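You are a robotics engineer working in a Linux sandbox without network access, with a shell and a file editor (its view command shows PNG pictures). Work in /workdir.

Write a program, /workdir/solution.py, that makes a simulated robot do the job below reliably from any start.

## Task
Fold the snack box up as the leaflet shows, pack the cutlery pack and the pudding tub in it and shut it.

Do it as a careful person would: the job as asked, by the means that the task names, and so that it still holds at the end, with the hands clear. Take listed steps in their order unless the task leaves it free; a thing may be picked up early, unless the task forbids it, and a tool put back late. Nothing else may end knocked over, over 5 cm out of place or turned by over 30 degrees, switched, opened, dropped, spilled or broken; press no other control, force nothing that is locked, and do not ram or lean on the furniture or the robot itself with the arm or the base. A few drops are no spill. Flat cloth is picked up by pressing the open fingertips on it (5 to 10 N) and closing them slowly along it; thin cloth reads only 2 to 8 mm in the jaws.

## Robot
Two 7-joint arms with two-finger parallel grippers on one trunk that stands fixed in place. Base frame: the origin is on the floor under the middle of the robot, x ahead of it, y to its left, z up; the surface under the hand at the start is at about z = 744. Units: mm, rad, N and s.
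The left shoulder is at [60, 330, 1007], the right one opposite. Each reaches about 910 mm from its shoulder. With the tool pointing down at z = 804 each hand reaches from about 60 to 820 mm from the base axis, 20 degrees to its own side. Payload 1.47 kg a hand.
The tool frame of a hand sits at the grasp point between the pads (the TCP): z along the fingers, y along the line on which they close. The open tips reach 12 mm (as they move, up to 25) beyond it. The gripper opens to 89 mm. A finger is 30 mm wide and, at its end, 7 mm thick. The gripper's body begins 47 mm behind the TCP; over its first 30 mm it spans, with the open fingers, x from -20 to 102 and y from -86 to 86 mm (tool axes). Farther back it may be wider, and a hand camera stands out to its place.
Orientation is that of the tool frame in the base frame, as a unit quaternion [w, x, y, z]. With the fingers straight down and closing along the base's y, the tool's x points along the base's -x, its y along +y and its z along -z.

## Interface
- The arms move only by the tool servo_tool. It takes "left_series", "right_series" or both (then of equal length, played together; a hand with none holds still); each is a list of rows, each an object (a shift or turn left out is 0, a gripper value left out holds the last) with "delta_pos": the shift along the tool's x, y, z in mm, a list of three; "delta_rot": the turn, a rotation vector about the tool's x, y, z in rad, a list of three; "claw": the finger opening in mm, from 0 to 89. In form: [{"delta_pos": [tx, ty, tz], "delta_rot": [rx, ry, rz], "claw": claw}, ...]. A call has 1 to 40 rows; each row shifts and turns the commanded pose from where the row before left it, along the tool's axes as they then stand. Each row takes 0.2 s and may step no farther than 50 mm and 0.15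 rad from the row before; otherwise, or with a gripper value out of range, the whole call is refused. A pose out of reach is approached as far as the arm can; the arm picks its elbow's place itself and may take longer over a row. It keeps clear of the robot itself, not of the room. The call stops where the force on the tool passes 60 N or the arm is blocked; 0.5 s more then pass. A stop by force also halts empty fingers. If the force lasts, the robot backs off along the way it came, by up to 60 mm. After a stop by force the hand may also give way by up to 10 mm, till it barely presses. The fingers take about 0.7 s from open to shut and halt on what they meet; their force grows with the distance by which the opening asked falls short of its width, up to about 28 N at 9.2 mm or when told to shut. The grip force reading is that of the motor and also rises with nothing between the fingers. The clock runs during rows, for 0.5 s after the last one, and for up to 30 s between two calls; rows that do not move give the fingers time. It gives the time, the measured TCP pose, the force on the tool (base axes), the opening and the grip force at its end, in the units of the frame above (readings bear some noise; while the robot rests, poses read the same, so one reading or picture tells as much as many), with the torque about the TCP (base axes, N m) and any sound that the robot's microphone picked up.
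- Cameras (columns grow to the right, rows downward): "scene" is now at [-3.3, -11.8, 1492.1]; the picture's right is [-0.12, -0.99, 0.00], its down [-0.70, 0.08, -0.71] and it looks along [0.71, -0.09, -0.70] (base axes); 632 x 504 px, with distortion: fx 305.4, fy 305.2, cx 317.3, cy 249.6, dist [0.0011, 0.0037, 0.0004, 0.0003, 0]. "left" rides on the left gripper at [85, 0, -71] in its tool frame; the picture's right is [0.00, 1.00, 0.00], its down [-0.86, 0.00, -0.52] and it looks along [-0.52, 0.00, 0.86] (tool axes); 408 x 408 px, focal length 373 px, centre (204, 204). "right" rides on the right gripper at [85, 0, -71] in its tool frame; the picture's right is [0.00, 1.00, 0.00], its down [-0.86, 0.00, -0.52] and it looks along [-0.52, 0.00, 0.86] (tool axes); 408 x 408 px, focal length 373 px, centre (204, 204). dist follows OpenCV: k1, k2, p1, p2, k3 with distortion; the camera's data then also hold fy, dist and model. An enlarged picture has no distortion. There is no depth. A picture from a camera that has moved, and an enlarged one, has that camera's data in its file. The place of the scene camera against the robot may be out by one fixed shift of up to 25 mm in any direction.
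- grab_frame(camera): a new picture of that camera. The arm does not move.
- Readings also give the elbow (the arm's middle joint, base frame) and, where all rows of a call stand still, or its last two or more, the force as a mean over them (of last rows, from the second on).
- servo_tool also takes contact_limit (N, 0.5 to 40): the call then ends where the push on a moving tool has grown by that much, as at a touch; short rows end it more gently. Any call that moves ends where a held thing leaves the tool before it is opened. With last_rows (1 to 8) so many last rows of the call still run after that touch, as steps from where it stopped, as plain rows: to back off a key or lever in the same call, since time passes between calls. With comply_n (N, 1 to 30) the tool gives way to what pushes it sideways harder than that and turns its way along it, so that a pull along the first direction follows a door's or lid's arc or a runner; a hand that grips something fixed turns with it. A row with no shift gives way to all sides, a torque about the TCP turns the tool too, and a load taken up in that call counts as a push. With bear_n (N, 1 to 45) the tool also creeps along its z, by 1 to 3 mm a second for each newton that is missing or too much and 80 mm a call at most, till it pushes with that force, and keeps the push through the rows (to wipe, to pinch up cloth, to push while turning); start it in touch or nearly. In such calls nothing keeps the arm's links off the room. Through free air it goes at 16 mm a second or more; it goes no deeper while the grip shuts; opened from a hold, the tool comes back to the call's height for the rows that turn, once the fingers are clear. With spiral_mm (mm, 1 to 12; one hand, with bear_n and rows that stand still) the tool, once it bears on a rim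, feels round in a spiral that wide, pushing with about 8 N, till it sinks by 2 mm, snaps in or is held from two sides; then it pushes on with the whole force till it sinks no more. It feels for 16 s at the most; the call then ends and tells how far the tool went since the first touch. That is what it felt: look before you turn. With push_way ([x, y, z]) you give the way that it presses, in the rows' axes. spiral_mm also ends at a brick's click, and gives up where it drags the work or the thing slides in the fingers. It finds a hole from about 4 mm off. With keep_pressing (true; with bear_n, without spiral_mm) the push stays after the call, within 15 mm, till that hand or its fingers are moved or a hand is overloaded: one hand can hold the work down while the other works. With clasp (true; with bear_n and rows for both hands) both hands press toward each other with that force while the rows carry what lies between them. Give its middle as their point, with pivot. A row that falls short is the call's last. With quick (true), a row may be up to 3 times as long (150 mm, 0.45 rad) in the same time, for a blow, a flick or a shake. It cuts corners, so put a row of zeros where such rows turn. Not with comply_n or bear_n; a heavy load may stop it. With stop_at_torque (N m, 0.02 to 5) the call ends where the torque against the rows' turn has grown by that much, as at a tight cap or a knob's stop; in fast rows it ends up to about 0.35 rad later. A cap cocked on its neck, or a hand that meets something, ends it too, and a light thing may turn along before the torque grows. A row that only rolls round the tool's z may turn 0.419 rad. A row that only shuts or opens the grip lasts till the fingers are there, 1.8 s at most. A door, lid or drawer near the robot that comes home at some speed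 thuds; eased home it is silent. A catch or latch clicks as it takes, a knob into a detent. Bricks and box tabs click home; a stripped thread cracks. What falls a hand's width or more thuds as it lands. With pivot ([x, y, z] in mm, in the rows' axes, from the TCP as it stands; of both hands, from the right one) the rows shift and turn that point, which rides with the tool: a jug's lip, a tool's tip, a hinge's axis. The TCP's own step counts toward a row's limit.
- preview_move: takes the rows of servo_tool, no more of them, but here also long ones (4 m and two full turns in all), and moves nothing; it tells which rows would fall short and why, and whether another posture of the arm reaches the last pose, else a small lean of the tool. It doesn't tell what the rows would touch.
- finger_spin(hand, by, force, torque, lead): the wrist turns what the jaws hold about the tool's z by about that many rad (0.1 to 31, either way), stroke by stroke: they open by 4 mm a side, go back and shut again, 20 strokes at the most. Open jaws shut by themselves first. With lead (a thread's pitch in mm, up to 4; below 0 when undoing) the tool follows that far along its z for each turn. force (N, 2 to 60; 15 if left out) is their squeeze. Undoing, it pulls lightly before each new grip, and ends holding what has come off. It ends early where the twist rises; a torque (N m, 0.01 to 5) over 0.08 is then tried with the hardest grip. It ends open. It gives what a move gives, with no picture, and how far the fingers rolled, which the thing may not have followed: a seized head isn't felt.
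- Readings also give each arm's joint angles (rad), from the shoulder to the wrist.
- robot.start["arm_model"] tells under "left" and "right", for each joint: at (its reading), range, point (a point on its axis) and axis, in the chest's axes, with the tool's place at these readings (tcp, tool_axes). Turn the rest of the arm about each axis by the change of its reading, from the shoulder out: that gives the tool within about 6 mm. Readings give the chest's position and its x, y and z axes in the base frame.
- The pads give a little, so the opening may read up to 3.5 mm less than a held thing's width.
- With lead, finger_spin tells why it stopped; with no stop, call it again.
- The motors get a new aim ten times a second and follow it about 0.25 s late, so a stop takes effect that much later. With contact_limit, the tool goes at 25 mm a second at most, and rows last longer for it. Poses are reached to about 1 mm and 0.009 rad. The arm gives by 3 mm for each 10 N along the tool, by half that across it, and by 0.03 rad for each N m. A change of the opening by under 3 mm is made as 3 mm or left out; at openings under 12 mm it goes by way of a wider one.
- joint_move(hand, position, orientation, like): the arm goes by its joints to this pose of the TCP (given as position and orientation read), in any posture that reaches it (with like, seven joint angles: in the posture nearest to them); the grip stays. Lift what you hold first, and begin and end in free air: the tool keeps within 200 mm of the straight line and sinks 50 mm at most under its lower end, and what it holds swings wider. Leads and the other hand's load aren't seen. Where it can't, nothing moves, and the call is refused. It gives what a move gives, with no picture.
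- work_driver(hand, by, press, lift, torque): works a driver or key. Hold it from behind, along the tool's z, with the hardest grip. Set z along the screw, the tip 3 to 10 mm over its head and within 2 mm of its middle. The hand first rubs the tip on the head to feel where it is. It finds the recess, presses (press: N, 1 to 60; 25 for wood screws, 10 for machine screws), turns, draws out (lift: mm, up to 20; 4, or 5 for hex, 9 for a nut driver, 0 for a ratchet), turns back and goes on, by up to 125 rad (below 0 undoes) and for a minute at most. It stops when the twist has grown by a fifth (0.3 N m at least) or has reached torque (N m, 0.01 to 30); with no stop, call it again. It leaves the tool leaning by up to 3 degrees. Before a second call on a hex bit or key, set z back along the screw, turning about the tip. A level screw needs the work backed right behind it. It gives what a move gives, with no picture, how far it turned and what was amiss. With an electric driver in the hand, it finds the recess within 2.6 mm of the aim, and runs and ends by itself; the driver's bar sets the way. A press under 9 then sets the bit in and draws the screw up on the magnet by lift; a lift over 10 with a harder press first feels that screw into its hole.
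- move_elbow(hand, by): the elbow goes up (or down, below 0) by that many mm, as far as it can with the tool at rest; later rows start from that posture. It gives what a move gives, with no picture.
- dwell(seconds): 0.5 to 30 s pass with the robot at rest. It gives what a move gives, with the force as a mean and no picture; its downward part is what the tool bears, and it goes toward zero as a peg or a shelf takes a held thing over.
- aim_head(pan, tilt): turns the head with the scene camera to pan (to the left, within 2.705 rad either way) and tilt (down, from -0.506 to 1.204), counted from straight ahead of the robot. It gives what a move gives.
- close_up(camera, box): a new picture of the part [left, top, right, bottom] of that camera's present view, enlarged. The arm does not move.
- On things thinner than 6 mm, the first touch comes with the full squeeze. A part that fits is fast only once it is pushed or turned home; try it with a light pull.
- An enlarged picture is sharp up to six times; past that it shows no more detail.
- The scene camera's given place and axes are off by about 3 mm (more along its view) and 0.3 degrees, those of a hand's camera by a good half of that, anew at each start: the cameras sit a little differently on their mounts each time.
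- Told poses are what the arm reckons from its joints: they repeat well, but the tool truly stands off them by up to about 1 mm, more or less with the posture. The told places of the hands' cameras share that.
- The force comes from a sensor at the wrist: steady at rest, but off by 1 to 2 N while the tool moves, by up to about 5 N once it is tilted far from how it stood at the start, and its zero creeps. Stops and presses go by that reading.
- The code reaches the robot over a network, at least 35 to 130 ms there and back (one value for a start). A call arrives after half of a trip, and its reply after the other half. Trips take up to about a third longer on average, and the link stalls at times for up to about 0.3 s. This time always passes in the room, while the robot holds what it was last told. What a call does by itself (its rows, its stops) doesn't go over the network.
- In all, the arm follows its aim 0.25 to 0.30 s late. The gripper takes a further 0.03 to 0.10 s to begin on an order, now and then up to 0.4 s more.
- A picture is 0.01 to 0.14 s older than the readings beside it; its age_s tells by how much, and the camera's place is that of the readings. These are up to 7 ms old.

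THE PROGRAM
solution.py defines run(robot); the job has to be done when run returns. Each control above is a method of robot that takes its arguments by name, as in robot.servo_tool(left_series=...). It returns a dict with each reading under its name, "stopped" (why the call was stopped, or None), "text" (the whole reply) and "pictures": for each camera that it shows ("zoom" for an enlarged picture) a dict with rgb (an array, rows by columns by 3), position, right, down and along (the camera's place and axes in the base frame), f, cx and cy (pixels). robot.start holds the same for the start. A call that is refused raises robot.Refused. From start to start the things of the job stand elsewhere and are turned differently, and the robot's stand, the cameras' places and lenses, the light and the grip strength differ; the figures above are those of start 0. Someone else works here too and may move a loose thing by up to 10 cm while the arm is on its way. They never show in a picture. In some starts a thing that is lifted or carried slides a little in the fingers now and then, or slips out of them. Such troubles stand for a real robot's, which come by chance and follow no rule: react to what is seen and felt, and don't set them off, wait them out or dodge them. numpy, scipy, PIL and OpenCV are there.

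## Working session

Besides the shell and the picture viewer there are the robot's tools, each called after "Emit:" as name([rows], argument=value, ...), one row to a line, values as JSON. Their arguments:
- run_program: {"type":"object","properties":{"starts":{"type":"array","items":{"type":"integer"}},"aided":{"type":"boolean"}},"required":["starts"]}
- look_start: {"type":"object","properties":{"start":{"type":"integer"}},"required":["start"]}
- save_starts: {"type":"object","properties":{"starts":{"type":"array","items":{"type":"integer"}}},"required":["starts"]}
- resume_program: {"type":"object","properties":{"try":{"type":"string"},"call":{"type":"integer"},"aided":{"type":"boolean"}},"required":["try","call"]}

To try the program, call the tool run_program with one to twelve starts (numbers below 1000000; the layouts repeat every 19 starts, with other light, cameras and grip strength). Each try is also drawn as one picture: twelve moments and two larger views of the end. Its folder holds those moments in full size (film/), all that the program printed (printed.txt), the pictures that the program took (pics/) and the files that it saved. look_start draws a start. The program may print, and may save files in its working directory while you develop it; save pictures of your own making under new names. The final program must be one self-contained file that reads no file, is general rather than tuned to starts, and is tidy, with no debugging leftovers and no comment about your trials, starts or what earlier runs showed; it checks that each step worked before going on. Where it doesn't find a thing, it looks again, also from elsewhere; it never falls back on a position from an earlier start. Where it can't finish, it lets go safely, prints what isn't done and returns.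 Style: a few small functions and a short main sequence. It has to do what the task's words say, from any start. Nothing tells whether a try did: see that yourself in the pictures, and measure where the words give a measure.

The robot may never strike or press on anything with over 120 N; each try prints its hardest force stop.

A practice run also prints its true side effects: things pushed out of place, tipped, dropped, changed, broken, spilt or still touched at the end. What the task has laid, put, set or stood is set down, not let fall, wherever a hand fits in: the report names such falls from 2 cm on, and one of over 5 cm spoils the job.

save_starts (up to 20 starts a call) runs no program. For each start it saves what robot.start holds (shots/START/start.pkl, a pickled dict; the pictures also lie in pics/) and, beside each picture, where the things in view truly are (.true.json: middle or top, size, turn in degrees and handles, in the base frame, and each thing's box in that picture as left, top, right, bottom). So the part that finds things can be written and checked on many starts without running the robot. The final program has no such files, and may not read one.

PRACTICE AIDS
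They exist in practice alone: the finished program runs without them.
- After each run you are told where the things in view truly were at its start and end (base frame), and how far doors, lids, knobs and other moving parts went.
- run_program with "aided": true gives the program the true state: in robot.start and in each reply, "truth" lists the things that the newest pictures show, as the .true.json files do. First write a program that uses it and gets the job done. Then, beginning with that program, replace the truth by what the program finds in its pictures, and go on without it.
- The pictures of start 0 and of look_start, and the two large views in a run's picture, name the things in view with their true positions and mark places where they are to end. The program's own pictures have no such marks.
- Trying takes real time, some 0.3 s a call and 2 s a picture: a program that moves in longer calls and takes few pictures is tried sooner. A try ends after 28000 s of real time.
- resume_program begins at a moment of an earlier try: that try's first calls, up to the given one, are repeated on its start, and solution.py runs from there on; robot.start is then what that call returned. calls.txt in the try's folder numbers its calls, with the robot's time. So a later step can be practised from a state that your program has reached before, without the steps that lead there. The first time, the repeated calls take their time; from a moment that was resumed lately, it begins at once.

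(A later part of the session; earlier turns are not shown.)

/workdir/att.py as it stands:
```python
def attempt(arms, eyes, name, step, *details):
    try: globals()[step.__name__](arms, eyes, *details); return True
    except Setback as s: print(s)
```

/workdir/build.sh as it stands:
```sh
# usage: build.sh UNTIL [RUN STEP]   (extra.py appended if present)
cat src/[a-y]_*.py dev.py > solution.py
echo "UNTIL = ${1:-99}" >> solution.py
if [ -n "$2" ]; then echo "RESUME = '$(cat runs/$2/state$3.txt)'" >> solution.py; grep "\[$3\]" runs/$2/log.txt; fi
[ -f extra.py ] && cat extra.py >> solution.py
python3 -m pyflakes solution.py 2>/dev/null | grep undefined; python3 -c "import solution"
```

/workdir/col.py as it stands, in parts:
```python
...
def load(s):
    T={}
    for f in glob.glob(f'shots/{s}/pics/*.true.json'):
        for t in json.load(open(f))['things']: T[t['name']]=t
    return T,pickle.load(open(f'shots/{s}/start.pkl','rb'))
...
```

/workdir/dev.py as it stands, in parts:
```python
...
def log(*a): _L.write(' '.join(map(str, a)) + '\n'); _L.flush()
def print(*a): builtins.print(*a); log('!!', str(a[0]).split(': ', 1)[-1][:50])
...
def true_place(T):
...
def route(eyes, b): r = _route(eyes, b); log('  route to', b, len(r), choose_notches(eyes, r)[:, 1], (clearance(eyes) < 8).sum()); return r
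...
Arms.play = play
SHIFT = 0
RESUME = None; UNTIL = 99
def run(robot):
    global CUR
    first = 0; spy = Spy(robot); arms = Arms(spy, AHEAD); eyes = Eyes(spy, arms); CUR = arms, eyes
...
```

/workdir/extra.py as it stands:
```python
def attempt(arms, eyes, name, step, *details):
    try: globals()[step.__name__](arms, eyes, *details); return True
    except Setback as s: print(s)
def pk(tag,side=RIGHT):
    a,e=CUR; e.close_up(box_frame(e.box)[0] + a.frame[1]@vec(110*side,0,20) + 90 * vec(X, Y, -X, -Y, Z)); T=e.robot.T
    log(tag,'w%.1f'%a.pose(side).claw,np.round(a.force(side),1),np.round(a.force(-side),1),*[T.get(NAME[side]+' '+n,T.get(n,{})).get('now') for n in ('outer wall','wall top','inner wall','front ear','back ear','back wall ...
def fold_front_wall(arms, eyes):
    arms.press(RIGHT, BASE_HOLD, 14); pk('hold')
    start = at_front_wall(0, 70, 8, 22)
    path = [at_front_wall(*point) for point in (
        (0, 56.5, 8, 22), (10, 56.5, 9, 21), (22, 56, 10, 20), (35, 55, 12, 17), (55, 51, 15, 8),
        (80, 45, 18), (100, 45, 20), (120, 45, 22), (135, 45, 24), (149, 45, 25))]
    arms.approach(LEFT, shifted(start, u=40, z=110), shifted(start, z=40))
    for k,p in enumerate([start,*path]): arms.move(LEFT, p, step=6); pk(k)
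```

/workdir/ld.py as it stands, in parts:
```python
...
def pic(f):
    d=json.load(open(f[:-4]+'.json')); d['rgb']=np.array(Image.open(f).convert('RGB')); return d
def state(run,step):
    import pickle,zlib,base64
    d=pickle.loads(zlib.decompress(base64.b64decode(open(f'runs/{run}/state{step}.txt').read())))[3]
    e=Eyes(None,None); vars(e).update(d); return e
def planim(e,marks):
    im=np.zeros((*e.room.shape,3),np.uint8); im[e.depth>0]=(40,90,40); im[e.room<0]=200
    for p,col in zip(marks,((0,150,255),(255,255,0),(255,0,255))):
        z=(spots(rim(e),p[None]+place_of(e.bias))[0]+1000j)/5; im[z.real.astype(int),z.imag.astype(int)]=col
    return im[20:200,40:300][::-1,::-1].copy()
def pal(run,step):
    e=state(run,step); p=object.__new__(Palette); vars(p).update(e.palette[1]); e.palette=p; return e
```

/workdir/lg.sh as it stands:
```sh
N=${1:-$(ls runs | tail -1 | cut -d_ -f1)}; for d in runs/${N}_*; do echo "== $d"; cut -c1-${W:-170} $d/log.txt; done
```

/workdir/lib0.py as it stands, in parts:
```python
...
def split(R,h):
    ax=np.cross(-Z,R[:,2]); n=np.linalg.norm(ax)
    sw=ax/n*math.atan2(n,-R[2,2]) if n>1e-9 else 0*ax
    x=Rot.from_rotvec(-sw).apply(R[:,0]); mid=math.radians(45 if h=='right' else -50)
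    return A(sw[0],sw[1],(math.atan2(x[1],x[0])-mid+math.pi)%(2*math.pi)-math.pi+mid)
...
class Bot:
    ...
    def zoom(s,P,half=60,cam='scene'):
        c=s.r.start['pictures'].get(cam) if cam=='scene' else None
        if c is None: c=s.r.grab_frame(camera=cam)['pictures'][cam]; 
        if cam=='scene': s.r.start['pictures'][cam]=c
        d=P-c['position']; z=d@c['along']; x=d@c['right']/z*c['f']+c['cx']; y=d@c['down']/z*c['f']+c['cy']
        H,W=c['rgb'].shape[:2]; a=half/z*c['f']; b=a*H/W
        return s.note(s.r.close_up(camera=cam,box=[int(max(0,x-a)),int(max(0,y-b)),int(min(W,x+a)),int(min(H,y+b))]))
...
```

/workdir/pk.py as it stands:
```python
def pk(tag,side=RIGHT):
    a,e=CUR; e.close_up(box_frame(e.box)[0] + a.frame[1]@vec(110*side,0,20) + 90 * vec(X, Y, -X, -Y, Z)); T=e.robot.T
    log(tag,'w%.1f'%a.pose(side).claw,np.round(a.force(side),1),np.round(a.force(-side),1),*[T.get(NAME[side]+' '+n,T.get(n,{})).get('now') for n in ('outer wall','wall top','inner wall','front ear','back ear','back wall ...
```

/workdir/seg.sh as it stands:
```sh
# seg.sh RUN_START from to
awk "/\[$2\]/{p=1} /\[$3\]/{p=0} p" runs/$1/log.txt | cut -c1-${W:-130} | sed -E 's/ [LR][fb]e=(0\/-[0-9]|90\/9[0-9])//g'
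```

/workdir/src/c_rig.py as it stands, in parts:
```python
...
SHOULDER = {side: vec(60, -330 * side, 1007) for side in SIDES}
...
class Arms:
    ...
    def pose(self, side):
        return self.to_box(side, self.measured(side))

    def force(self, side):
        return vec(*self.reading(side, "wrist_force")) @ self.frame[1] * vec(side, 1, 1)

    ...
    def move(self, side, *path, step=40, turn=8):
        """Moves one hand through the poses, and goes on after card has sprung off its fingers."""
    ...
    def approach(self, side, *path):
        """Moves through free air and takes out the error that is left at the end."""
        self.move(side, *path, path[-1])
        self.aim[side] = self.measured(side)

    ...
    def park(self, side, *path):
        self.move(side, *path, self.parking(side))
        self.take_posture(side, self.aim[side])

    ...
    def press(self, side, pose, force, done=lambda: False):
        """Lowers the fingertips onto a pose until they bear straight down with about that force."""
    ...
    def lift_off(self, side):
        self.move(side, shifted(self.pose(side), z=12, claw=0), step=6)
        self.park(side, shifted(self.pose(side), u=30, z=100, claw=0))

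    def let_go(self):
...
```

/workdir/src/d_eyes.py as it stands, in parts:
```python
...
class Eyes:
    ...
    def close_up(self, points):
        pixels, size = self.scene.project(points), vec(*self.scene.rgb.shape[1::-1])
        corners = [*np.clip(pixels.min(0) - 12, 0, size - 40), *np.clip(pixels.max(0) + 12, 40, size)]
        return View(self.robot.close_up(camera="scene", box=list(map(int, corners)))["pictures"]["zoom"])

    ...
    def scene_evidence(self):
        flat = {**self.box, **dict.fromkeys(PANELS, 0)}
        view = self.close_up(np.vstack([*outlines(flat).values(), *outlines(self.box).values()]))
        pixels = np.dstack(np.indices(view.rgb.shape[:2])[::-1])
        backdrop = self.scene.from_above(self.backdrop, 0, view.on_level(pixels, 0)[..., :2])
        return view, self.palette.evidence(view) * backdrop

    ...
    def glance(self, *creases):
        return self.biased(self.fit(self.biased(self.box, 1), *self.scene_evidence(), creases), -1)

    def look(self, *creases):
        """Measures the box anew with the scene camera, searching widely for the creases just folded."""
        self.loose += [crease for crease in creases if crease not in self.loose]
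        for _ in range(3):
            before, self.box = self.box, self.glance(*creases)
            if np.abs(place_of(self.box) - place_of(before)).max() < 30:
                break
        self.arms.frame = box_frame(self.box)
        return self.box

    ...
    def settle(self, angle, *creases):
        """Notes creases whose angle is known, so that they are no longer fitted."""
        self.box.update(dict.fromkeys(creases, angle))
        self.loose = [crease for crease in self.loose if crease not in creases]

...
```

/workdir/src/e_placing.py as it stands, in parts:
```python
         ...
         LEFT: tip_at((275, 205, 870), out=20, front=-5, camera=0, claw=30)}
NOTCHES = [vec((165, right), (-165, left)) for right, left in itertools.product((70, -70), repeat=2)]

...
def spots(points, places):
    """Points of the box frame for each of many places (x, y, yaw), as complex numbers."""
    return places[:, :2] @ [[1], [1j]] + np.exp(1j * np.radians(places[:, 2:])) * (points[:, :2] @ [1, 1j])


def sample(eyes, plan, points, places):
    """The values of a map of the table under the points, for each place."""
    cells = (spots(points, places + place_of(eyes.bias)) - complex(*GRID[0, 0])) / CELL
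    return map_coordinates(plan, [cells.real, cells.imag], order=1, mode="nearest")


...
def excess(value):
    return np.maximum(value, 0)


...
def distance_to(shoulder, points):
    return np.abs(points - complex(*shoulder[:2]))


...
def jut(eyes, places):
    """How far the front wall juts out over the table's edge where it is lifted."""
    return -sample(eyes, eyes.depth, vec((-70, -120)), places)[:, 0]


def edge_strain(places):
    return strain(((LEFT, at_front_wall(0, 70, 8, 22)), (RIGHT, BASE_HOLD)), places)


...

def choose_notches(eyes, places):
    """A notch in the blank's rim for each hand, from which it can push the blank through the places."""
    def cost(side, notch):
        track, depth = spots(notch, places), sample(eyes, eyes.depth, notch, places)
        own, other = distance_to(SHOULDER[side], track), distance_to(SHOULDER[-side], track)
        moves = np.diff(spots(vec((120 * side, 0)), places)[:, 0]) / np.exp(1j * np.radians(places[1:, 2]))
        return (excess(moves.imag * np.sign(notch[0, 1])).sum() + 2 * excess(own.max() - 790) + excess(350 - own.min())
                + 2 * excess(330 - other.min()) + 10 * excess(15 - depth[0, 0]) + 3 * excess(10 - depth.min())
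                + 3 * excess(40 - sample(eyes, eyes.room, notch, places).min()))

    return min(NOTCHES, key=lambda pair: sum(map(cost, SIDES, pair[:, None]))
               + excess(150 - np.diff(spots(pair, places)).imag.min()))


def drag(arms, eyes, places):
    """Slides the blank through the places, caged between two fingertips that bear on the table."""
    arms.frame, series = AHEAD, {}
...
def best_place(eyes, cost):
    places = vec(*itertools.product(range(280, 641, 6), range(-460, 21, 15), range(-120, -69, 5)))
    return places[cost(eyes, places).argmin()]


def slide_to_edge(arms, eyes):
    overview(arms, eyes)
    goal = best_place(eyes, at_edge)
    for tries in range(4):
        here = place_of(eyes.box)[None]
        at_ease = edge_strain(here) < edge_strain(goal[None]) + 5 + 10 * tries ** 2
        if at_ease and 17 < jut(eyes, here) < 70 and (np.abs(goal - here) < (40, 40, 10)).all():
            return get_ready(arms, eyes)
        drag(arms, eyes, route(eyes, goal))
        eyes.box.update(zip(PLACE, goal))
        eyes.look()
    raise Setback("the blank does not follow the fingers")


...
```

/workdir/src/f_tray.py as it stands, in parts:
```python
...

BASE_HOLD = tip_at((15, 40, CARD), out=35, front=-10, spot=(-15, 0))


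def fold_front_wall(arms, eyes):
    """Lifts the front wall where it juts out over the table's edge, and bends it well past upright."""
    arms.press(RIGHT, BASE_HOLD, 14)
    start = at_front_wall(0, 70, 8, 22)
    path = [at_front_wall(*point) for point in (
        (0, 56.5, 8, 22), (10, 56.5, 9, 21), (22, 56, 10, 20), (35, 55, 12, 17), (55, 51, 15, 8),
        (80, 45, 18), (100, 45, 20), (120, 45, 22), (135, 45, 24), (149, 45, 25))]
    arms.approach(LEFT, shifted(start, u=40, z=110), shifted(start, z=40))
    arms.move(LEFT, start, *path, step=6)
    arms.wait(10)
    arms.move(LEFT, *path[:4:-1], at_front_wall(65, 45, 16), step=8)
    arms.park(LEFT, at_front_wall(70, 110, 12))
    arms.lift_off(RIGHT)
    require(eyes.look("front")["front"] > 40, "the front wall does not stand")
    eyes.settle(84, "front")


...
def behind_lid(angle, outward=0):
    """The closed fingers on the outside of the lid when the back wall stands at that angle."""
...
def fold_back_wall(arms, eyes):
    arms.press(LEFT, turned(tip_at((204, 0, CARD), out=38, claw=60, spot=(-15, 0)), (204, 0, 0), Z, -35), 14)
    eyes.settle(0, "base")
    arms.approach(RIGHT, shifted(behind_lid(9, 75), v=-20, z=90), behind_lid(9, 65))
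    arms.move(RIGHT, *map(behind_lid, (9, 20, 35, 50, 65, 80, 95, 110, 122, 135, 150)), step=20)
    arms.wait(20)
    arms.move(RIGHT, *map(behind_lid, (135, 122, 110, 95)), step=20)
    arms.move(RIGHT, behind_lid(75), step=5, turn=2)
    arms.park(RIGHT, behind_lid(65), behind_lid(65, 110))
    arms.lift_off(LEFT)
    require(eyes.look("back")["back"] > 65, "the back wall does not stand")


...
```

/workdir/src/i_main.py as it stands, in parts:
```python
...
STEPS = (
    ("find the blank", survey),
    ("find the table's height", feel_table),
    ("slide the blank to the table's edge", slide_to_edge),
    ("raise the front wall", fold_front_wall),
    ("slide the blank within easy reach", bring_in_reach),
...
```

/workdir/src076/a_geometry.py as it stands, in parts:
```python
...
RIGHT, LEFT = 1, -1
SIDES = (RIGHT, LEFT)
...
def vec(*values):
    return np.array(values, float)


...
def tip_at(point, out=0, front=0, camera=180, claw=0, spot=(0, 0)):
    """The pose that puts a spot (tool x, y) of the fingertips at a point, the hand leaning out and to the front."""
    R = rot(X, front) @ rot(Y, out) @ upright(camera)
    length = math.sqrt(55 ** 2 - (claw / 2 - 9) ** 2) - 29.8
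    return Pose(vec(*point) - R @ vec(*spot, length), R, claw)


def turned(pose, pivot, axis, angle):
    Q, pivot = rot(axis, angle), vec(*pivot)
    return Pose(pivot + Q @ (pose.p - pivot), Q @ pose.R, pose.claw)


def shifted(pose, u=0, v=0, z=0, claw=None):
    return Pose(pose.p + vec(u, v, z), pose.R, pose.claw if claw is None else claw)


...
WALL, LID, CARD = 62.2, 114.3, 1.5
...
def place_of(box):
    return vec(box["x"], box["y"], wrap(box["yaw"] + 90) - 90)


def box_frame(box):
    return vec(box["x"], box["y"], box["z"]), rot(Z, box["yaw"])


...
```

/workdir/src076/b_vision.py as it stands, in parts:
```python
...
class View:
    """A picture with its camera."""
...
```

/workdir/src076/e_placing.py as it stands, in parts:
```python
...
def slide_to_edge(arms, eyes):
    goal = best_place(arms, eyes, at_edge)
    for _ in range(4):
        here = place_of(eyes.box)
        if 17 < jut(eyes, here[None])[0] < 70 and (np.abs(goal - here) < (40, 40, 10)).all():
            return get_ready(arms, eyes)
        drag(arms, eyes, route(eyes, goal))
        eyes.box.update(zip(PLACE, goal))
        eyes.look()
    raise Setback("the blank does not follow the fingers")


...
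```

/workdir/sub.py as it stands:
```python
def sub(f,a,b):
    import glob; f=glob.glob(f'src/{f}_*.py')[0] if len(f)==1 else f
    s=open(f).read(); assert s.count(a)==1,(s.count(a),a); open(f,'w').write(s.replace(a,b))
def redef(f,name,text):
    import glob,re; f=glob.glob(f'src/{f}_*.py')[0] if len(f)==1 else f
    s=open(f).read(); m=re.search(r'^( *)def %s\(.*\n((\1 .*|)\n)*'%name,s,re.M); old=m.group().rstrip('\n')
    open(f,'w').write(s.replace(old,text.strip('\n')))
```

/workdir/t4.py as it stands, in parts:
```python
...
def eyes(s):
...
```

Emit:
resume_program(try="098_start22", call=48, aided=true)

```text
start 22: the program ran to its end; ended at 115 s after 29 calls; force stops 0; side effects: snack box is still touched; snack box front is still touched; picture: runs/103_start22/film.png
truly, at the start (base frame, mm): snack box middle [547.0, -224.0, 734.0], turned -104.0 degrees; cutlery pack middle [583.0, 107.0, 750.0], turned -34.0 degrees; snack box inside top [551.0, -225.0, 735.0], turned -104.0 degrees; pudding tub middle [720.0, 110.0, 759.0], turned -122.0 degrees; snack box right front ear middle [432.0, -324.0, 734.0], turned to -0.0 degrees (shut 90.0, open 0.0); snack box front wall middle [461.0, -203.0, 734.0], turned to 0.0 degrees (shut 90.0, open 0.0); snack box right outer wall middle [516.0, -352.0, 734.0], turned to -0.0 degrees (shut 90.0, open 0.0); snack box right wall top middle [508.0, -385.0, 734.0], turned to -0.0 degrees (shut 90.0, open 0.0); white kitchen board middle [634.0, 123.0, 737.0], turned -122.0 degrees; snack box right inner wall middle [500.0, -416.0, 734.0], turned to 0.0 degrees (shut 90.0, open 0.0); snack box left front ear middle [492.0, -82.0, 734.0], turned to -0.0 degrees (shut 90.0, open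 0.0); snack box left inner wall middle [595.0, -32.0, 734.0], turned to 0.0 degrees (shut 90.0, open 0.0); snack box right back ear middle [603.0, -366.0, 734.0], turned to 0.0 degrees (shut 90.0, open 0.0); snack box back wall middle [634.0, -245.0, 734.0], turned to -0.0 degrees (shut 90.0, open 0.0); snack box left wall top middle [587.0, -64.0, 734.0], turned to 0.0 degrees (shut 90.0, open 0.0); snack box left outer wall middle [579.0, -96.0, 734.0], turned to -0.0 degrees (shut 90.0, open 0.0)
truly, at the end (base frame, mm): snack box middle [493.0, -177.0, 734.0], turned -117.0 degrees; cutlery pack middle [583.0, 107.0, 750.0], turned -34.0 degrees; snack box inside top [497.0, -178.0, 735.0], turned -117.0 degrees; pudding tub middle [720.0, 110.0, 759.0], turned -122.0 degrees; snack box front wall middle [431.0, -145.0, 763.0], turned to 68.5 degrees (shut 90.0, open 0.0); snack box back wall middle [573.0, -217.0, 735.0], turned to 0.0 degrees (shut 90.0, open 0.0); snack box left front ear middle [488.0, -34.0, 762.0], turned to 0.0 degrees (shut 90.0, open 0.0); snack box right outer wall middle [433.0, -294.0, 734.0], turned to 0.0 degrees (shut 90.0, open 0.0); snack box right back ear middle [515.0, -327.0, 735.0], turned to 0.0 degrees (shut 90.0, open 0.0); snack box left outer wall middle [553.0, -59.0, 735.0], turned to 0.0 degrees (shut 90.0, open 0.0); snack box right front ear middle [375.0, -256.0, 762.0], turned to 0.0 degrees (shut 90.0, open 0.0); snack box right wall top middle [418.0, -324.0, 735.0], turned to 0.0 degrees (shut 90.0, open 0.0); snack box left wall top middle [568.0, -29.0, 735.0], turned to 0.0 degrees (shut 90.0, open 0.0); snack box lid middle [652.0, -257.0, 735.0], turned to -0.0 degrees (shut 90.0, open 0.0); snack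 box left back ear middle [628.0, -106.0, 735.0], turned to 0.0 degrees (shut 90.0, open 0.0); snack box left inner wall middle [583.0, 0.0, 735.0], turned to 0.0 degrees (shut 90.0, open 0.0)
truly, parts that move: snack box right front ear turns from 90 (shut) to 0 (open) degrees: -0 at the start, -0 to -0 on the way, 0 at the end; snack box front wall turns from 90 (shut) to 0 (open) degrees: 0 at the start, 0 to 76.9 on the way, 68.5 at the end; snack box right outer wall turns from 90 (shut) to 0 (open) degrees: -0 at the start, -0 to 0.1 on the way, 0 at the end; snack box right wall top turns from 90 (shut) to 0 (open) degrees: -0 at the start, -0 to -0 on the way, 0 at the end; snack box right inner wall turns from 90 (shut) to 0 (open) degrees: 0 at the start, 0 to 0 on the way, 0 at the end; snack box left front ear turns from 90 (shut) to 0 (open) degrees: -0 at the start, -0 to -0 on the way, 0 at the end; snack box left inner wall turns from 90 (shut) to 0 (open) degrees: 0 at the start, 0 to 0 on the way, 0 at the end; snack box right back ear turns from 90 (shut) to 0 (open) degrees: 0 at the start, 0 to 0 on the way, 0 at the end
```

```bash
cd /workdir && sh lg.sh
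```

```text
== runs/103_start22
#48 t=0 [3] raise the front wall
hold w0.0 [ 0.1 -1.4 13.4] [-0.5  0.1 -0.6] 0.0 0.0 0.0 0.0 0.0 0.0 0.0 [ 1.9 -0.  -0.2]
0 w0.0 [ 0.1 -1.5 13.2] [-0.7 -0.3 -0.6] 0.0 0.0 None 0.0 0.0 0.0 0.0 [ 2.1 -0.   0. ]
1 w0.0 [ 0.2  0.8 11.3] [ 0.2 -2.2 -0.9] 0.0 0.0 None 0.0 0.0 0.0 0.7 [ 4.1 -0.6 -0.8]
2 w0.0 [ 0.5  1.3 10.9] [-0.1 -1.8 -0.5] 0.0 0.0 None 0.0 0.0 0.0 5.6 [ 5.3 -0.  -1.6]
3 w0.0 [ 0.2  2.4 11.5] [ 0.5 -3.7 -2.1] 0.0 0.0 None 0.0 0.0 1.3 10.6 [ 6.7 -0.  -2.2]
4 w0.0 [ 0.6  4.  12.3] [ 1.9 -6.1 -1.1] 0.1 0.0 None 0.0 0.0 3.3 16.7 [ 8.1 -0.2 -2.9]
5 w0.0 [ 0.8  3.3 11.7] [-0.6 -3.  -1.7] 0.0 0.0 None 0.0 0.0 1.7 42.7 [ 9.3  0.4 -3.9]
6 w0.0 [ 0.1  2.2 10.9] [-0.8 -2.3 -1. ] 0.0 0.0 None 0.0 0.0 0.0 65.7 [ 9.1  2.4 -5.8]
7 w0.0 [ 0.8  1.1 11.7] [ 0.5 -2.4 -0.9] 0.0 0.0 None 0.0 0.0 0.0 74.3 [14.1  2.4 -7.8]
8 w0.0 [ 0.7  0.9 11.9] [ 0.4 -2.3 -1.4] 0.0 0.0 None 0.0 0.0 0.0 75.1 [ 22.5   1.4 -11.7]
9 w0.0 [ 0.4  1.7 11.6] [ 0.7 -3.4 -0.8] 0.0 0.0 None 0.0 0.0 0.0 76.9 [ 26.5   1.  -13.6]
10 w0.0 [ 0.5  1.5 11.1] [ 0.6 -2.9 -1. ] 0.0 0.0 None 0.0 0.0 0.0 68.7 [ 33.9  -0.2 -17.1]
END #77 t=115
```

```bash
cd /workdir && python3 - <<'E'
from sub import *
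sub('f','''BASE_HOLD = tip_at((15, 40, CARD), out=35, front=-10, spot=(-15, 0))
''','''def spread_hold(u, v, turn):
    """Both fingertips wide apart on the card, so that it can neither slide nor swivel."""
    return turned(tip_at((u, v, CARD), out=38, claw=66, spot=(-15, 0)), (u, v, 0), Z, turn)


BASE_HOLD = spread_hold(0, 58, 12)
''')
sub('f','turned(tip_at((204, 0, CARD), out=38, claw=60, spot=(-15, 0)), (204, 0, 0), Z, -35)','spread_hold(202, 0, -35)')
sub('c','''        self.move(side, shifted(self.pose(side), z=12, claw=0), step=6)
        self.park(side, shifted(self.pose(side), u=30, z=100, claw=0))
''','''        clear = shifted(self.pose(side), z=12, claw=self.aim[side].claw)
        self.move(side, clear, step=6)
        self.park(side, shifted(clear, u=30, z=100))
''')
sub('e','NOTCHES = [vec((165, right), (-165, left)) for right, left in itertools.product((70, -70), repeat=2)]',
'''NOTCHES = vec((165, 70, 1), (165, -70, -1), (133, 131, 0))  # u, v and the way along v in which a notch is open''')
redef('e','choose_notches','''
def choose_notches(eyes, places):
    """A notch in the blank's rim for each hand, from which it can push the blank through the places."""
    def cost(side, notch):
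        track, depth, open_way = spots(notch, places), sample(eyes, eyes.depth, notch, places), notch[0, 2]
        own, other = distance_to(SHOULDER[side], track), distance_to(SHOULDER[-side], track)
        moves = np.diff(spots(vec((120 * side, 0)), places)[:, 0]) / np.exp(1j * np.radians(places[1:, 2]))
        return ((excess(moves.imag * open_way).sum() if open_way else 15)
                + 2 * excess(own.max() - 790) + excess(350 - own.min()) + 2 * excess(330 - other.min())
                + 10 * excess(15 - depth[0, 0]) + 3 * excess(10 - depth.min())
                + 3 * excess(40 - sample(eyes, eyes.room, notch, places).min()))

    pairs = (vec(right, left * (-1, 1, 1)) for right, left in itertools.product(NOTCHES, repeat=2))
    return min(pairs, key=lambda pair: sum(map(cost, SIDES, pair[:, None]))
               + excess(150 - np.diff(spots(pair, places)).imag.min()))
''')
E
cat ld.py t14.py; grep -h "route to" runs/09[68]_*/log.txt | awk '{print}' | head -0; sh build.sh 3 098_start22 3
```

```text
import glob,json
from PIL import Image
exec(''.join(open(f).read() for f in sorted(glob.glob('src/[a-y]_*.py'))))
def pic(f):
    d=json.load(open(f[:-4]+'.json')); d['rgb']=np.array(Image.open(f).convert('RGB')); return d
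def state(run,step):
    import pickle,zlib,base64
    d=pickle.loads(zlib.decompress(base64.b64decode(open(f'runs/{run}/state{step}.txt').read())))[3]
    e=Eyes(None,None); vars(e).update(d); return e
def planim(e,marks):
    im=np.zeros((*e.room.shape,3),np.uint8); im[e.depth>0]=(40,90,40); im[e.room<0]=200
    for p,col in zip(marks,((0,150,255),(255,255,0),(255,0,255))):
        z=(spots(rim(e),p[None]+place_of(e.bias))[0]+1000j)/5; im[z.real.astype(int),z.imag.astype(int)]=col
    return im[20:200,40:300][::-1,::-1].copy()
def pal(run,step):
    e=state(run,step); p=object.__new__(Palette); vars(p).update(e.palette[1]); e.palette=p; return e
from ld import *
import solution as S, glob, json, re
from solution import *
def in2(eyes, places):
    poses = [(RIGHT, behind_lid(80)), *itertools.product(SIDES, (ON_WALL, PINCH, front_grip(8), at_side_wall(50, 48), BACK_EAR_PATH[0]))]
    poses += [(LEFT, berth_of(TUB, TUB_PITCH))] if eyes.box["back"] else [(LEFT, BACK_HOLD), (RIGHT, behind_lid(9))]
    depth = sample(eyes, eyes.depth, vec((-100, -CREASE), (100, -CREASE), (-204, 30)), places).min(1)
    return (0.03 * np.linalg.norm(places[:, :2] - (510, -170), axis=1) + 0.3 * np.abs(places[:, 2] + 98)
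            + excess(60 - depth) ** 2 / 60 + strain(poses, places) + clash(eyes, rim(eyes), places, 45))
def reach(side,pose,pl):
    u,v,z=drawn_back(pose,WRIST).p; w=spots(vec((side*u,v)),pl[None])[0,0]
    return round(np.hypot(distance_to(SHOULDER[side],w),744+z-1007))
for d in sorted(glob.glob('runs/08[1]_*')+glob.glob('runs/096_*')):
    try: e=state(d.split('/')[1],7)
    except Exception as x: print(d,x); continue
    a=best_place(e,in_reach); b=best_place(e,in2)
    print(d[5:],a,reach(LEFT,BACK_EAR_PATH[0],a),b,reach(LEFT,BACK_EAR_PATH[0],b),reach(RIGHT,BACK_EAR_PATH[0],b),reach(RIGHT,behind_lid(80),b),in2(e,b[None]).round())
for s in range(39):
    T={t['name']:t for f in glob.glob(f'shots/{s}/pics/*scene.true.json') for t in (lambda j:j if isinstance(j,list) else j['things'])(json.load(open(f)))}
    if 'cutlery pack' in T:
        t=T['cutlery pack']; ts=(SHOULDER[LEFT]-t['centre'])[:2]; dd=np.linalg.norm(ts); l=lean_to_reach(dd); sk=wrap(t['yaw']-bearing(ts),180)
        if l: print((s,round(dd),round(l*cos(sk)),round(l*sin(sk))),end=' ')
#48 t=89 [3] raise the front wall
```

Emit:
resume_program(try="098_start22", call=48, aided=true)

```text
start 22: the program ran to its end; ended at 115 s after 29 calls; force stops 0; side effects: snack box is still touched; snack box front is still touched; snack box back is still touched; picture: runs/104_start22/film.png
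truly, at the start (base frame, mm): snack box middle [547.0, -224.0, 734.0], turned -104.0 degrees; cutlery pack middle [583.0, 107.0, 750.0], turned -34.0 degrees; snack box inside top [551.0, -225.0, 735.0], turned -104.0 degrees; pudding tub middle [720.0, 110.0, 759.0], turned -122.0 degrees; snack box right front ear middle [432.0, -324.0, 734.0], turned to -0.0 degrees (shut 90.0, open 0.0); snack box front wall middle [461.0, -203.0, 734.0], turned to 0.0 degrees (shut 90.0, open 0.0); snack box right outer wall middle [516.0, -352.0, 734.0], turned to -0.0 degrees (shut 90.0, open 0.0); snack box right wall top middle [508.0, -385.0, 734.0], turned to -0.0 degrees (shut 90.0, open 0.0); white kitchen board middle [634.0, 123.0, 737.0], turned -122.0 degrees; snack box right inner wall middle [500.0, -416.0, 734.0], turned to 0.0 degrees (shut 90.0, open 0.0); snack box left front ear middle [492.0, -82.0, 734.0], turned to -0.0 degrees (shut 90.0, open 0.0); snack box left inner wall middle [595.0, -32.0, 734.0], turned to 0.0 degrees (shut 90.0, open 0.0); snack box right back ear middle [603.0, -366.0, 734.0], turned to 0.0 degrees (shut 90.0, open 0.0); snack box back wall middle [634.0, -245.0, 734.0], turned to -0.0 degrees (shut 90.0, open 0.0); snack box left wall top middle [587.0, -64.0, 734.0], turned to 0.0 degrees (shut 90.0, open 0.0); snack box left outer wall middle [579.0, -96.0, 734.0], turned to -0.0 degrees (shut 90.0, open 0.0)
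truly, at the end (base frame, mm): snack box middle [466.0, -177.0, 734.0], turned -102.0 degrees; cutlery pack middle [583.0, 107.0, 750.0], turned -34.0 degrees; snack box inside top [470.0, -177.0, 735.0], turned -102.0 degrees; pudding tub middle [720.0, 110.0, 759.0], turned -122.0 degrees; snack box back wall middle [554.0, -195.0, 734.0], turned to -0.0 degrees (shut 90.0, open 0.0); snack box front wall middle [433.0, -169.0, 754.0], turned to 141.5 degrees (shut 90.0, open 0.0); snack box left outer wall middle [494.0, -47.0, 734.0], turned to 0.0 degrees (shut 90.0, open 0.0); snack box lid middle [640.0, -214.0, 734.0], turned to 0.0 degrees (shut 90.0, open 0.0); snack box left back ear middle [578.0, -73.0, 735.0], turned to 0.0 degrees (shut 90.0, open 0.0); snack box right back ear middle [527.0, -316.0, 735.0], turned to 0.0 degrees (shut 90.0, open 0.0); snack box right outer wall middle [439.0, -306.0, 734.0], turned to -0.0 degrees (shut 90.0, open 0.0); snack box right front ear middle [404.0, -290.0, 755.0], turned to -6.9 degrees (shut 90.0, open 0.0); snack box left lid wing middle [666.0, -101.0, 735.0], turned to 0.0 degrees (shut 90.0, open 0.0); snack box right wall top middle [432.0, -338.0, 735.0], turned to 0.0 degrees (shut 90.0, open 0.0); snack box right inner wall middle [425.0, -370.0, 735.0], turned to 0.0 degrees (shut 90.0, open 0.0); snack box tuck flap middle [724.0, -231.0, 735.0], turned to 0.0 degrees (shut 90.0, open 0.0)
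truly, parts that move: snack box right front ear turns from 90 (shut) to 0 (open) degrees: -0 at the start, -6.9 to -0 on the way, -6.9 at the end; snack box front wall turns from 90 (shut) to 0 (open) degrees: 0 at the start, 0 to 141.5 on the way, 141.5 at the end; snack box right outer wall turns from 90 (shut) to 0 (open) degrees: -0 at the start, -0 to -0 on the way, -0 at the end; snack box right wall top turns from 90 (shut) to 0 (open) degrees: -0 at the start, -0 to -0 on the way, 0 at the end; snack box right inner wall turns from 90 (shut) to 0 (open) degrees: 0 at the start, 0 to 0 on the way, 0 at the end; snack box left front ear turns from 90 (shut) to 0 (open) degrees: -0 at the start, -6.9 to -0 on the way, -6.9 at the end; snack box left inner wall turns from 90 (shut) to 0 (open) degrees: 0 at the start, 0 to 0 on the way, 0 at the end; snack box right back ear turns from 90 (shut) to 0 (open) degrees: 0 at the start, 0 to 0 on the way, 0 at the end
```

```bash
cd /workdir && sh lg.sh
```

```text
== runs/104_start22
#48 t=0 [3] raise the front wall
hold w67.0 [ 0.2 -1.8 14.2] [-0.4 -0.  -0.9] -0.0 0.0 None 0.0 0.0 -0.0 0.0 [ 0.9 -0.2 -0.2]
0 w67.0 [ 0.2 -1.7 14.5] [-0.2 -0.2 -0.7] -0.0 0.0 None None 0.0 -0.0 0.0 [ 1.1 -0.2 -0.2]
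1 w67.0 [ 0.3  0.5 13.4] [-0.7 -3.2 -1.2] 0.0 0.0 None None 0.0 -0.0 0.2 [ 3.5 -0.8 -0.4]
2 w67.0 [ 0.4  1.  12.8] [-0.3 -3.  -2. ] 0.0 0.0 None None 0.0 -0.0 9.4 [ 4.1 -0.6 -0.8]
3 w67.3 [-0.   1.2 12.9] [-0.  -3.5 -2.5] 0.0 0.0 None None 0.0 1.0 15.3 [ 5.7 -0.4 -1.3]
4 w67.3 [-0.2  1.4 12.9] [ 0.4 -2.9 -2.3] 0.0 0.0 None None 0.0 1.3 28.6 [ 6.9 -0.4 -1.9]
5 w67.3 [-0.5  1.3 12.7] [-0.2 -2.8 -0.6] 0.0 0.0 None None 0.0 0.9 49.5 [ 7.1 -0.2 -2. ]
6 w67.3 [-0.4  1.3 12.3] [-0.5 -2.1 -1.3] 0.0 None None None 0.0 0.3 69.9 [ 7.1 -0.2 -2. ]
7 w67.0 [-0.1  1.4 11.8] [-0.6 -2.5 -0.8] 0.0 None None 0.0 0.0 -0.0 89.3 [ 7.1 -0.2 -2. ]
8 w67.0 [-0.3  1.5 12. ] [-0.7 -3.2 -0.1] 0.0 None None 0.0 0.0 -0.0 110.3 [ 7.1 -0.2 -2. ]
9 w67.0 [-0.5  1.7 11.1] [-0.7 -2.6  0.6] 0.0 None None 0.0 0.0 -0.0 126.8 [ 7.1 -0.2 -2. ]
10 w67.0 [-0.5  1.8 11.4] [ 0.2 -3.5  3.8] -0.0 None None -6.9 0.0 -0.0 141.5 [ 7.1 -0.2 -2. ]
END #77 t=115
```

```bash
cd /workdir && sed -i 's/spread_hold(0, 58, 12)/spread_hold(0, 64, 12)/' src/f_tray.py && python3 - <<'E'
from ld import *
import pickle
L=pickle.load(open('runs/098_start22/looks.pkl','rb'))
Zs=sorted(glob.glob('runs/098_start22/pics/*zoom.png'))
e=pal('098_start22',3)
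sc=object.__new__(View); vars(sc).update(e.scene[1]); e.scene=sc
for z,b,a,loose,bias,T in L:
    if a==('front',):
        v=View(pic(Zs[z-1])); e.close_up=lambda p:v; e.box=b; e.loose=loose; e.bias=bias
        view,ev=e.scene_evidence(); r=e.glance('front'); print(place_of(r),r['front'])
        e.box=r; r=e.glance('front'); print(place_of(r),r['front'])
        im=np.hstack([np.clip(v.rgb*1.8,0,255),np.dstack([ev*127+128]*3)]).astype(np.uint8); Image.fromarray(im).resize((1000,int(1000*im.shape[0]/im.shape[1]))).save('m.png')
E
```

```text
[ 487.125   -176.125   -116.59375] 90
[ 489.125   -176.875   -116.59375] 34.9375
```

View /workdir/m.png

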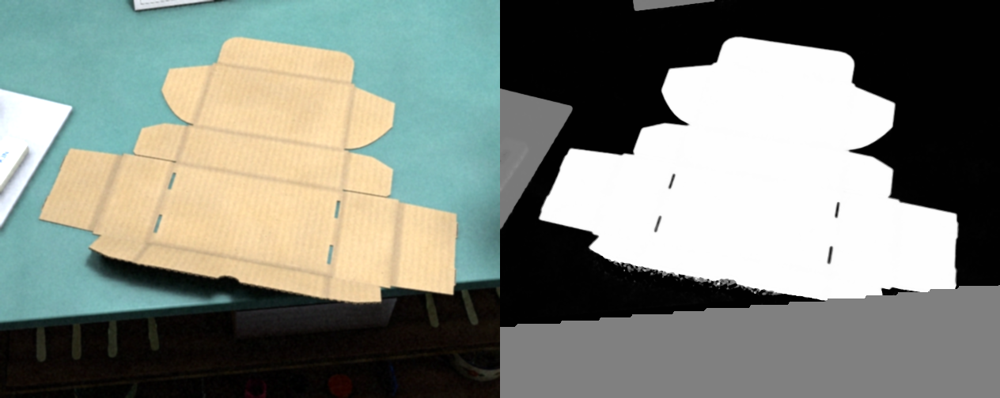

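```bash
cd /workdir && python3 - <<'E'
from sub import *
sub('d','if np.abs(place_of(self.box) - place_of(before)).max() < 30:','if (np.abs(place_of(self.box) - place_of(before)) < (10, 10, 3)).all():')
sub('d','''        for _ in range(3):
            before, self.box''','''        for _ in range(4):
            before, self.box''')
sub('f','''    arms.press(RIGHT, BASE_HOLD, 14)''','''    slide_to_edge(arms, eyes)
    arms.press(RIGHT, BASE_HOLD, 15)''')
sub('f','["front"] > 40','["front"] > 52')
sub('i','''    ("slide the blank to the table's edge", slide_to_edge),\n''','')
sub('dev.py','SHIFT = 0\n','SHIFT = 0\ndef noop(a, e): pass\nSTEPS = STEPS[:2] + (("-", noop),) + STEPS[2:]\n')
E
rm extra.py; sh build.sh; cat > t15.py <<'E'
from ld import *
seen=set(); ims=[]
for d in sorted(glob.glob('runs/0[789]?_*'))[::-1]:
    s=int(d.split('start')[1])%19
    if s in seen: continue
    try: e=state(d.split('/')[1],2); assert 'z' in e.bias
    except Exception as x: continue
    seen.add(s); g=best_place(e,at_edge); r=route(e,g)
    print(s,d[5:],place_of(e.box).round(),g,choose_notches(e,r)[:,1],edge_strain(g[None]).round(),jut(e,g[None]).round())
    if s in (9,17,18): ims.append(planim(e,[place_of(e.box),g]))
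Image.fromarray(np.hstack(ims)).resize((1170,270)).save('m.png')
E
python3 t15.py | sort -n
```

```text
0 098_start19 [ 567. -162.  -94.] [ 508. -130. -110.] [ 70. 131.] [0.] [29.]
1 098_start20 [ 440. -169.  -68.] [ 394. -175.  -95.] [70. 70.] [0.] [30.]
2 081_start2 [ 510. -139.  -66.] [ 454. -160.  -95.] [70. 70.] [0.] [28.]
3 098_start22 [ 548. -224. -104.] [ 460. -175. -100.] [70. 70.] [0.] [31.]
4 098_start23 [ 521. -177.  -95.] [ 454. -175. -100.] [70. 70.] [0.] [29.]
5 081_start5 [ 549. -378. -106.] [ 538. -265. -100.] [ 70. -70.] [0.] [30.]
6 081_start6 [428. -80. -77.] [346. -70. -90.] [ 70. 131.] [0.] [26.]
7 081_start7 [ 557. -280.  -85.] [ 478. -235.  -95.] [70. 70.] [0.] [26.]
8 081_start8 [ 561.  -77. -114.] [ 520. -175.  -85.] [131.  70.] [0.] [29.]
9 098_start28 [ 438. -170.  -31.] [ 340. -160.  -90.] [ 70. 131.] [0.] [28.]
10 098_start29 [ 491. -201.  -93.] [ 400. -175.  -95.] [70. 70.] [0.] [29.]
11 081_start11 [ 316. -558.  -83.] [ 322. -370. -115.] [ 70. 131.] [2.] [32.]
12 098_start31 [ 618. -158. -179.] [ 508. -175. -100.] [131. -70.] [0.] [28.]
13 096_start13 [ 570. -303. -168.] [ 424. -265. -100.] [131.  70.] [0.] [31.]
14 096_start14 [ 592. -205.  -66.] [ 496. -175.  -85.] [70. 70.] [0.] [28.]
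15 098_start34 [568. -64. -82.] [ 544. -160.  -85.] [70. 70.] [0.] [27.]
16 096_start16 [ 622. -348.  -43.] [ 544. -295.  -75.] [ 70. 131.] [0.] [30.]
17 098_start36 [ 595. -288. -127.] [ 526. -250. -100.] [ 70. -70.] [0.] [29.]
18 098_start37 [ 558. -192. -101.] [ 496. -175. -105.] [70. 70.] [0.] [28.]
```

View /workdir/m.png

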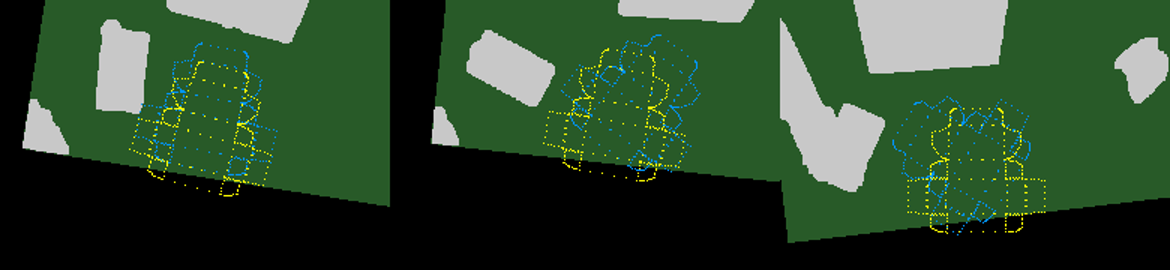

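```bash
cd /workdir && sh seg.sh 098_start19 3 9; for d in runs/09[68]_*; do echo $d $(sh seg.sh $(basename $d) 5 7 | grep -v "^#" | tail -n +2 | sed 's/err.*z[-0-9.]*//' | tr -d '\n'); done
cat att.py pk.py - > extra.py <<'E'
def fold_back_wall(arms, eyes):
    arms.press(LEFT, spread_hold(202, 0, -35), 14); pk('hold')
    eyes.settle(0, "base")
    arms.approach(RIGHT, shifted(behind_lid(9, 75), v=-20, z=90), behind_lid(9, 65))
    for a in (9, 20, 35, 50, 65, 80, 95, 110, 122, 135, 150):
        arms.move(RIGHT, behind_lid(a), step=20); eyes.close_up(box_frame(eyes.box)[0]+250*vec(X,Y,-X,-Y)); T=eyes.robot.T
        log(a,np.round(arms.force(RIGHT),1),np.round(arms.force(LEFT),1),*[T.get(n,{}).get('now') for n in ('back wall','lid','right lid wing','left outer wall')],np.round(true_place(T)-place_of(eyes.box),1))
E
sh build.sh 6 098_start19 6
```

```text
#45 t=87 [3] raise the front wall
  box 507 -132 -112.2 err -1.1 0.5 -0.0 z0.2 front=90
#60 t=131 [4] slide the blank within easy reach
  route to [ 544. -205.  -95.] 26 [ 70. -70.] 2
  box 543 -204 -95.0 err -1.2 0.7 0.1 z0.2
  box 544 -204 -95.0 err -0.4 -0.1 0.2 z0.2
  bias {'x': 6.6, 'y': -1.6, 'yaw': -0.3, 'z': 15.5}
#85 t=181 [5] break the back crease
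  box 546 -201 -95.0 err -8.4 1.9 -0.1 z-29.8 front=84/71
#103 t=221 [6] raise the back wall
  stop#116 fold_back_wall+9 stopped in row 4 (left hand): the held thing left the tool; the commanded pose is now the 
  box 517 -209 -98.6 err -0.5 0.3 0.2 z0.2 back=71 Rw=0/-16
#121 t=277 [7] slide the blank in front of the robot
  route to [ 532. -220. -100.] 6 [-70. -70.] 0
  box 532 -220 -99.5 err -0.2 0.4 0.2 z0.2 back=69 Rw=0/-16
#129 t=293 [8] turn the left ears in
  box 532 -221 -99.3 err -0.2 0.2 0.4 z0.2 back=59 Rw=0/-16 Lo=45/44 Lbe=89
runs/096_start12 box 537 -173 -95.6 front=84/71 stop#124 fold_back_wall+9 stopped in row 4 (left hand): the held thing left the tool; the commanded pose is now the box 529 -166 -101.4 back=87
runs/096_start13 stop#138 fold_back_wall+9 stopped in row 4 (left hand): the held thing left the tool; the commanded pose is now the box 462 -277 -103.8 back=90
runs/096_start14 stop#121 fold_back_wall+9 stopped in row 4 (left hand): the held thing left the tool; the commanded pose is now the box 540 -156 -97.7 back=90
runs/096_start15 box 585 -39 -95.8 front=84/72 stop#118 fold_back_wall+9 stopped in row 4 (left hand): the held thing left the tool; the commanded pose is now the box 572 -34 -100.8 back=88
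runs/096_start16 stop#124 fold_back_wall+9 stopped in row 4 (left hand): the held thing left the tool; the commanded pose is now the box 552 -244 -101.0 back=85
runs/096_start17 stop#160 fold_back_wall+9 stopped in row 4 (left hand): the held thing left the tool; the commanded pose is now the box 535 -249 -98.4 back=9211
runs/096_start18 stop#137 fold_back_wall+9 stopped in row 4 (left hand): the held thing left the tool; the commanded pose is now the box 506 -236 -98.5 back=87
runs/098_start19 stop#116 fold_back_wall+9 stopped in row 4 (left hand): the held thing left the tool; the commanded pose is now the box 517 -209 -98.6 back=71 Rw=0/-16
runs/098_start20 stop#116 fold_back_wall+9 stopped in row 4 (left hand): the held thing left the tool; the commanded pose is now the box 453 -154 -105.2 back=88
runs/098_start22
runs/098_start23 stop#119 fold_back_wall+9 stopped in row 4 (left hand): the held thing left the tool; the commanded pose is now the box 493 -197 -105.2 back=88
runs/098_start28
runs/098_start29 box 456 -190 -95.9 front=84/7200 stop#120 fold_back_wall+9 stopped in row 4 (left hand): the held thing left the tool; the commanded pose is now the box 440 -187 -100.1 back=900
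runs/098_start31 stop#122 fold_back_wall+9 stopped in row 4 (left hand): the held thing left the tool; the commanded pose is now the box 528 -185 -100.7 back=86
runs/098_start34 stop#117 fold_back_wall+9 stopped in row 4 (left hand): the held thing left the tool; the commanded pose is now the box 579 -49 -99.3 back=88
runs/098_start36 box 545 -251 -95.9 front=84/72 stop#163 fold_back_wall+9 stopped in row 4 (left hand): the held thing left the tool; the commanded pose is now the box 532 -246 -101.3 back=88
runs/098_start37 box 527 -233 -95.2 front=84/72 stop#138 fold_back_wall+9 stopped in row 4 (left hand): the held thing left the tool; the commanded pose is now the box 511 -233 -99.4 back=89
#103 t=221 [6] raise the back wall
```

Emit:
resume_program(try="098_start19", call=103, aided=true)

```text
start 19: the program ran to its end; ended at 249 s after 31 calls; force stops 0; side effects: snack box flap is still touched; snack box left roll is still touched; snack box left inner is still touched; picture: runs/105_start19/film.png
truly, at the start (base frame, mm): snack box middle [567.0, -161.0, 745.0], turned -94.0 degrees; cutlery pack middle [766.0, 165.0, 762.0], turned -161.0 degrees; snack box inside top [571.0, -162.0, 746.0], turned -94.0 degrees; pudding tub middle [685.0, 54.0, 772.0], turned 111.0 degrees; snack box right front ear middle [469.0, -279.0, 746.0], turned to -0.0 degrees (shut 90.0, open 0.0); snack box front wall middle [478.0, -154.0, 746.0], turned to -0.0 degrees (shut 90.0, open 0.0); snack box right outer wall middle [556.0, -293.0, 745.0], turned to 0.0 degrees (shut 90.0, open 0.0); snack box right wall top middle [554.0, -326.0, 746.0], turned to -0.0 degrees (shut 90.0, open 0.0); snack box left inner wall middle [582.0,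 36.0, 745.0], turned to 0.0 degrees (shut 90.0, open 0.0); snack box left front ear middle [489.0, -31.0, 746.0], turned to -0.0 degrees (shut 90.0, open 0.0); snack box right inner wall middle [551.0, -359.0, 746.0], turned to -0.0 degrees (shut 90.0, open 0.0); snack box left wall top middle [580.0, 3.0, 745.0], turned to -0.1 degrees (shut 90.0, open 0.0); snack box left outer wall middle [577.0, -30.0, 745.0], turned to -0.0 degrees (shut 90.0, open 0.0); snack box right back ear middle [645.0, -292.0, 745.0], turned to 0.0 degrees (shut 90.0, open 0.0); snack box back wall middle [656.0, -168.0, 745.0], turned to 0.1 degrees (shut 90.0, open 0.0); snack box left back ear middle [664.0, -44.0, 745.0], turned to 0.0 degrees (shut 90.0, open 0.0)
truly, at the end (base frame, mm): snack box middle [463.0, -165.0, 747.0], turned -119.0 degrees; cutlery pack middle [737.0, 137.0, 761.0], turned -154.0 degrees; snack box inside top [467.0, -167.0, 749.0], turned -119.0 degrees; pudding tub middle [671.0, 16.0, 770.0], turned 118.0 degrees; snack box left inner wall middle [558.0, 9.0, 750.0], turned to 3.2 degrees (shut 90.0, open 0.0); snack box left wall top middle [543.0, -20.0, 748.0], turned to 0.1 degrees (shut 90.0, open 0.0); snack box right back ear middle [459.0, -305.0, 778.0], turned to -0.4 degrees (shut 90.0, open 0.0); snack box left outer wall middle [527.0, -49.0, 748.0], turned to -0.7 degrees (shut 90.0, open 0.0); snack box right lid wing middle [469.0, -301.0, 869.0], turned to 7.3 degrees (shut 90.0, open 0.0); snack box left back ear middle [579.0, -86.0, 780.0], turned to -1.1 degrees (shut 90.0, open 0.0); snack box left front ear middle [462.0, -23.0, 773.0], turned to -1.0 degrees (shut 90.0, open 0.0); snack box back wall middle [519.0, -195.0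, 781.0], turned to 78.4 degrees (shut 90.0, open 0.0); snack box lid middle [527.0, -201.0, 868.0], turned to 4.0 degrees (shut 90.0, open 0.0); snack box right outer wall middle [400.0, -281.0, 746.0], turned to -0.1 degrees (shut 90.0, open 0.0); snack box left lid wing middle [583.0, -99.0, 871.0], turned to 0.2 degrees (shut 90.0, open 0.0); snack box right wall top middle [384.0, -310.0, 746.0], turned to 0.0 degrees (shut 90.0, open 0.0)
truly, parts that move: snack box right front ear turns from 90 (shut) to 0 (open) degrees: -0 at the start, -14.2 to -0 on the way, -1 at the end; snack box front wall turns from 90 (shut) to 0 (open) degrees: -0 at the start, -0 to 145 on the way, 71.3 at the end; snack box right outer wall turns from 90 (shut) to 0 (open) degrees: 0 at the start, -0.1 to 0.7 on the way, -0.1 at the end; snack box right wall top turns from 90 (shut) to 0 (open) degrees: -0 at the start, -0 to -0 on the way, 0 at the end; snack box left inner wall turns from 90 (shut) to 0 (open) degrees: 0 at the start, -1.3 to 5.1 on the way, 3.2 at the end; snack box left front ear turns from 90 (shut) to 0 (open) degrees: -0 at the start, -14.2 to -0 on the way, -1 at the end; snack box right inner wall turns from 90 (shut) to 0 (open) degrees: -0 at the start, -0 to -0 on the way, 0 at the end; snack box left wall top turns from 90 (shut) to 0 (open) degrees: -0.1 at the start, -1.6 to 4.2 on the way, 0.1 at the end
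```

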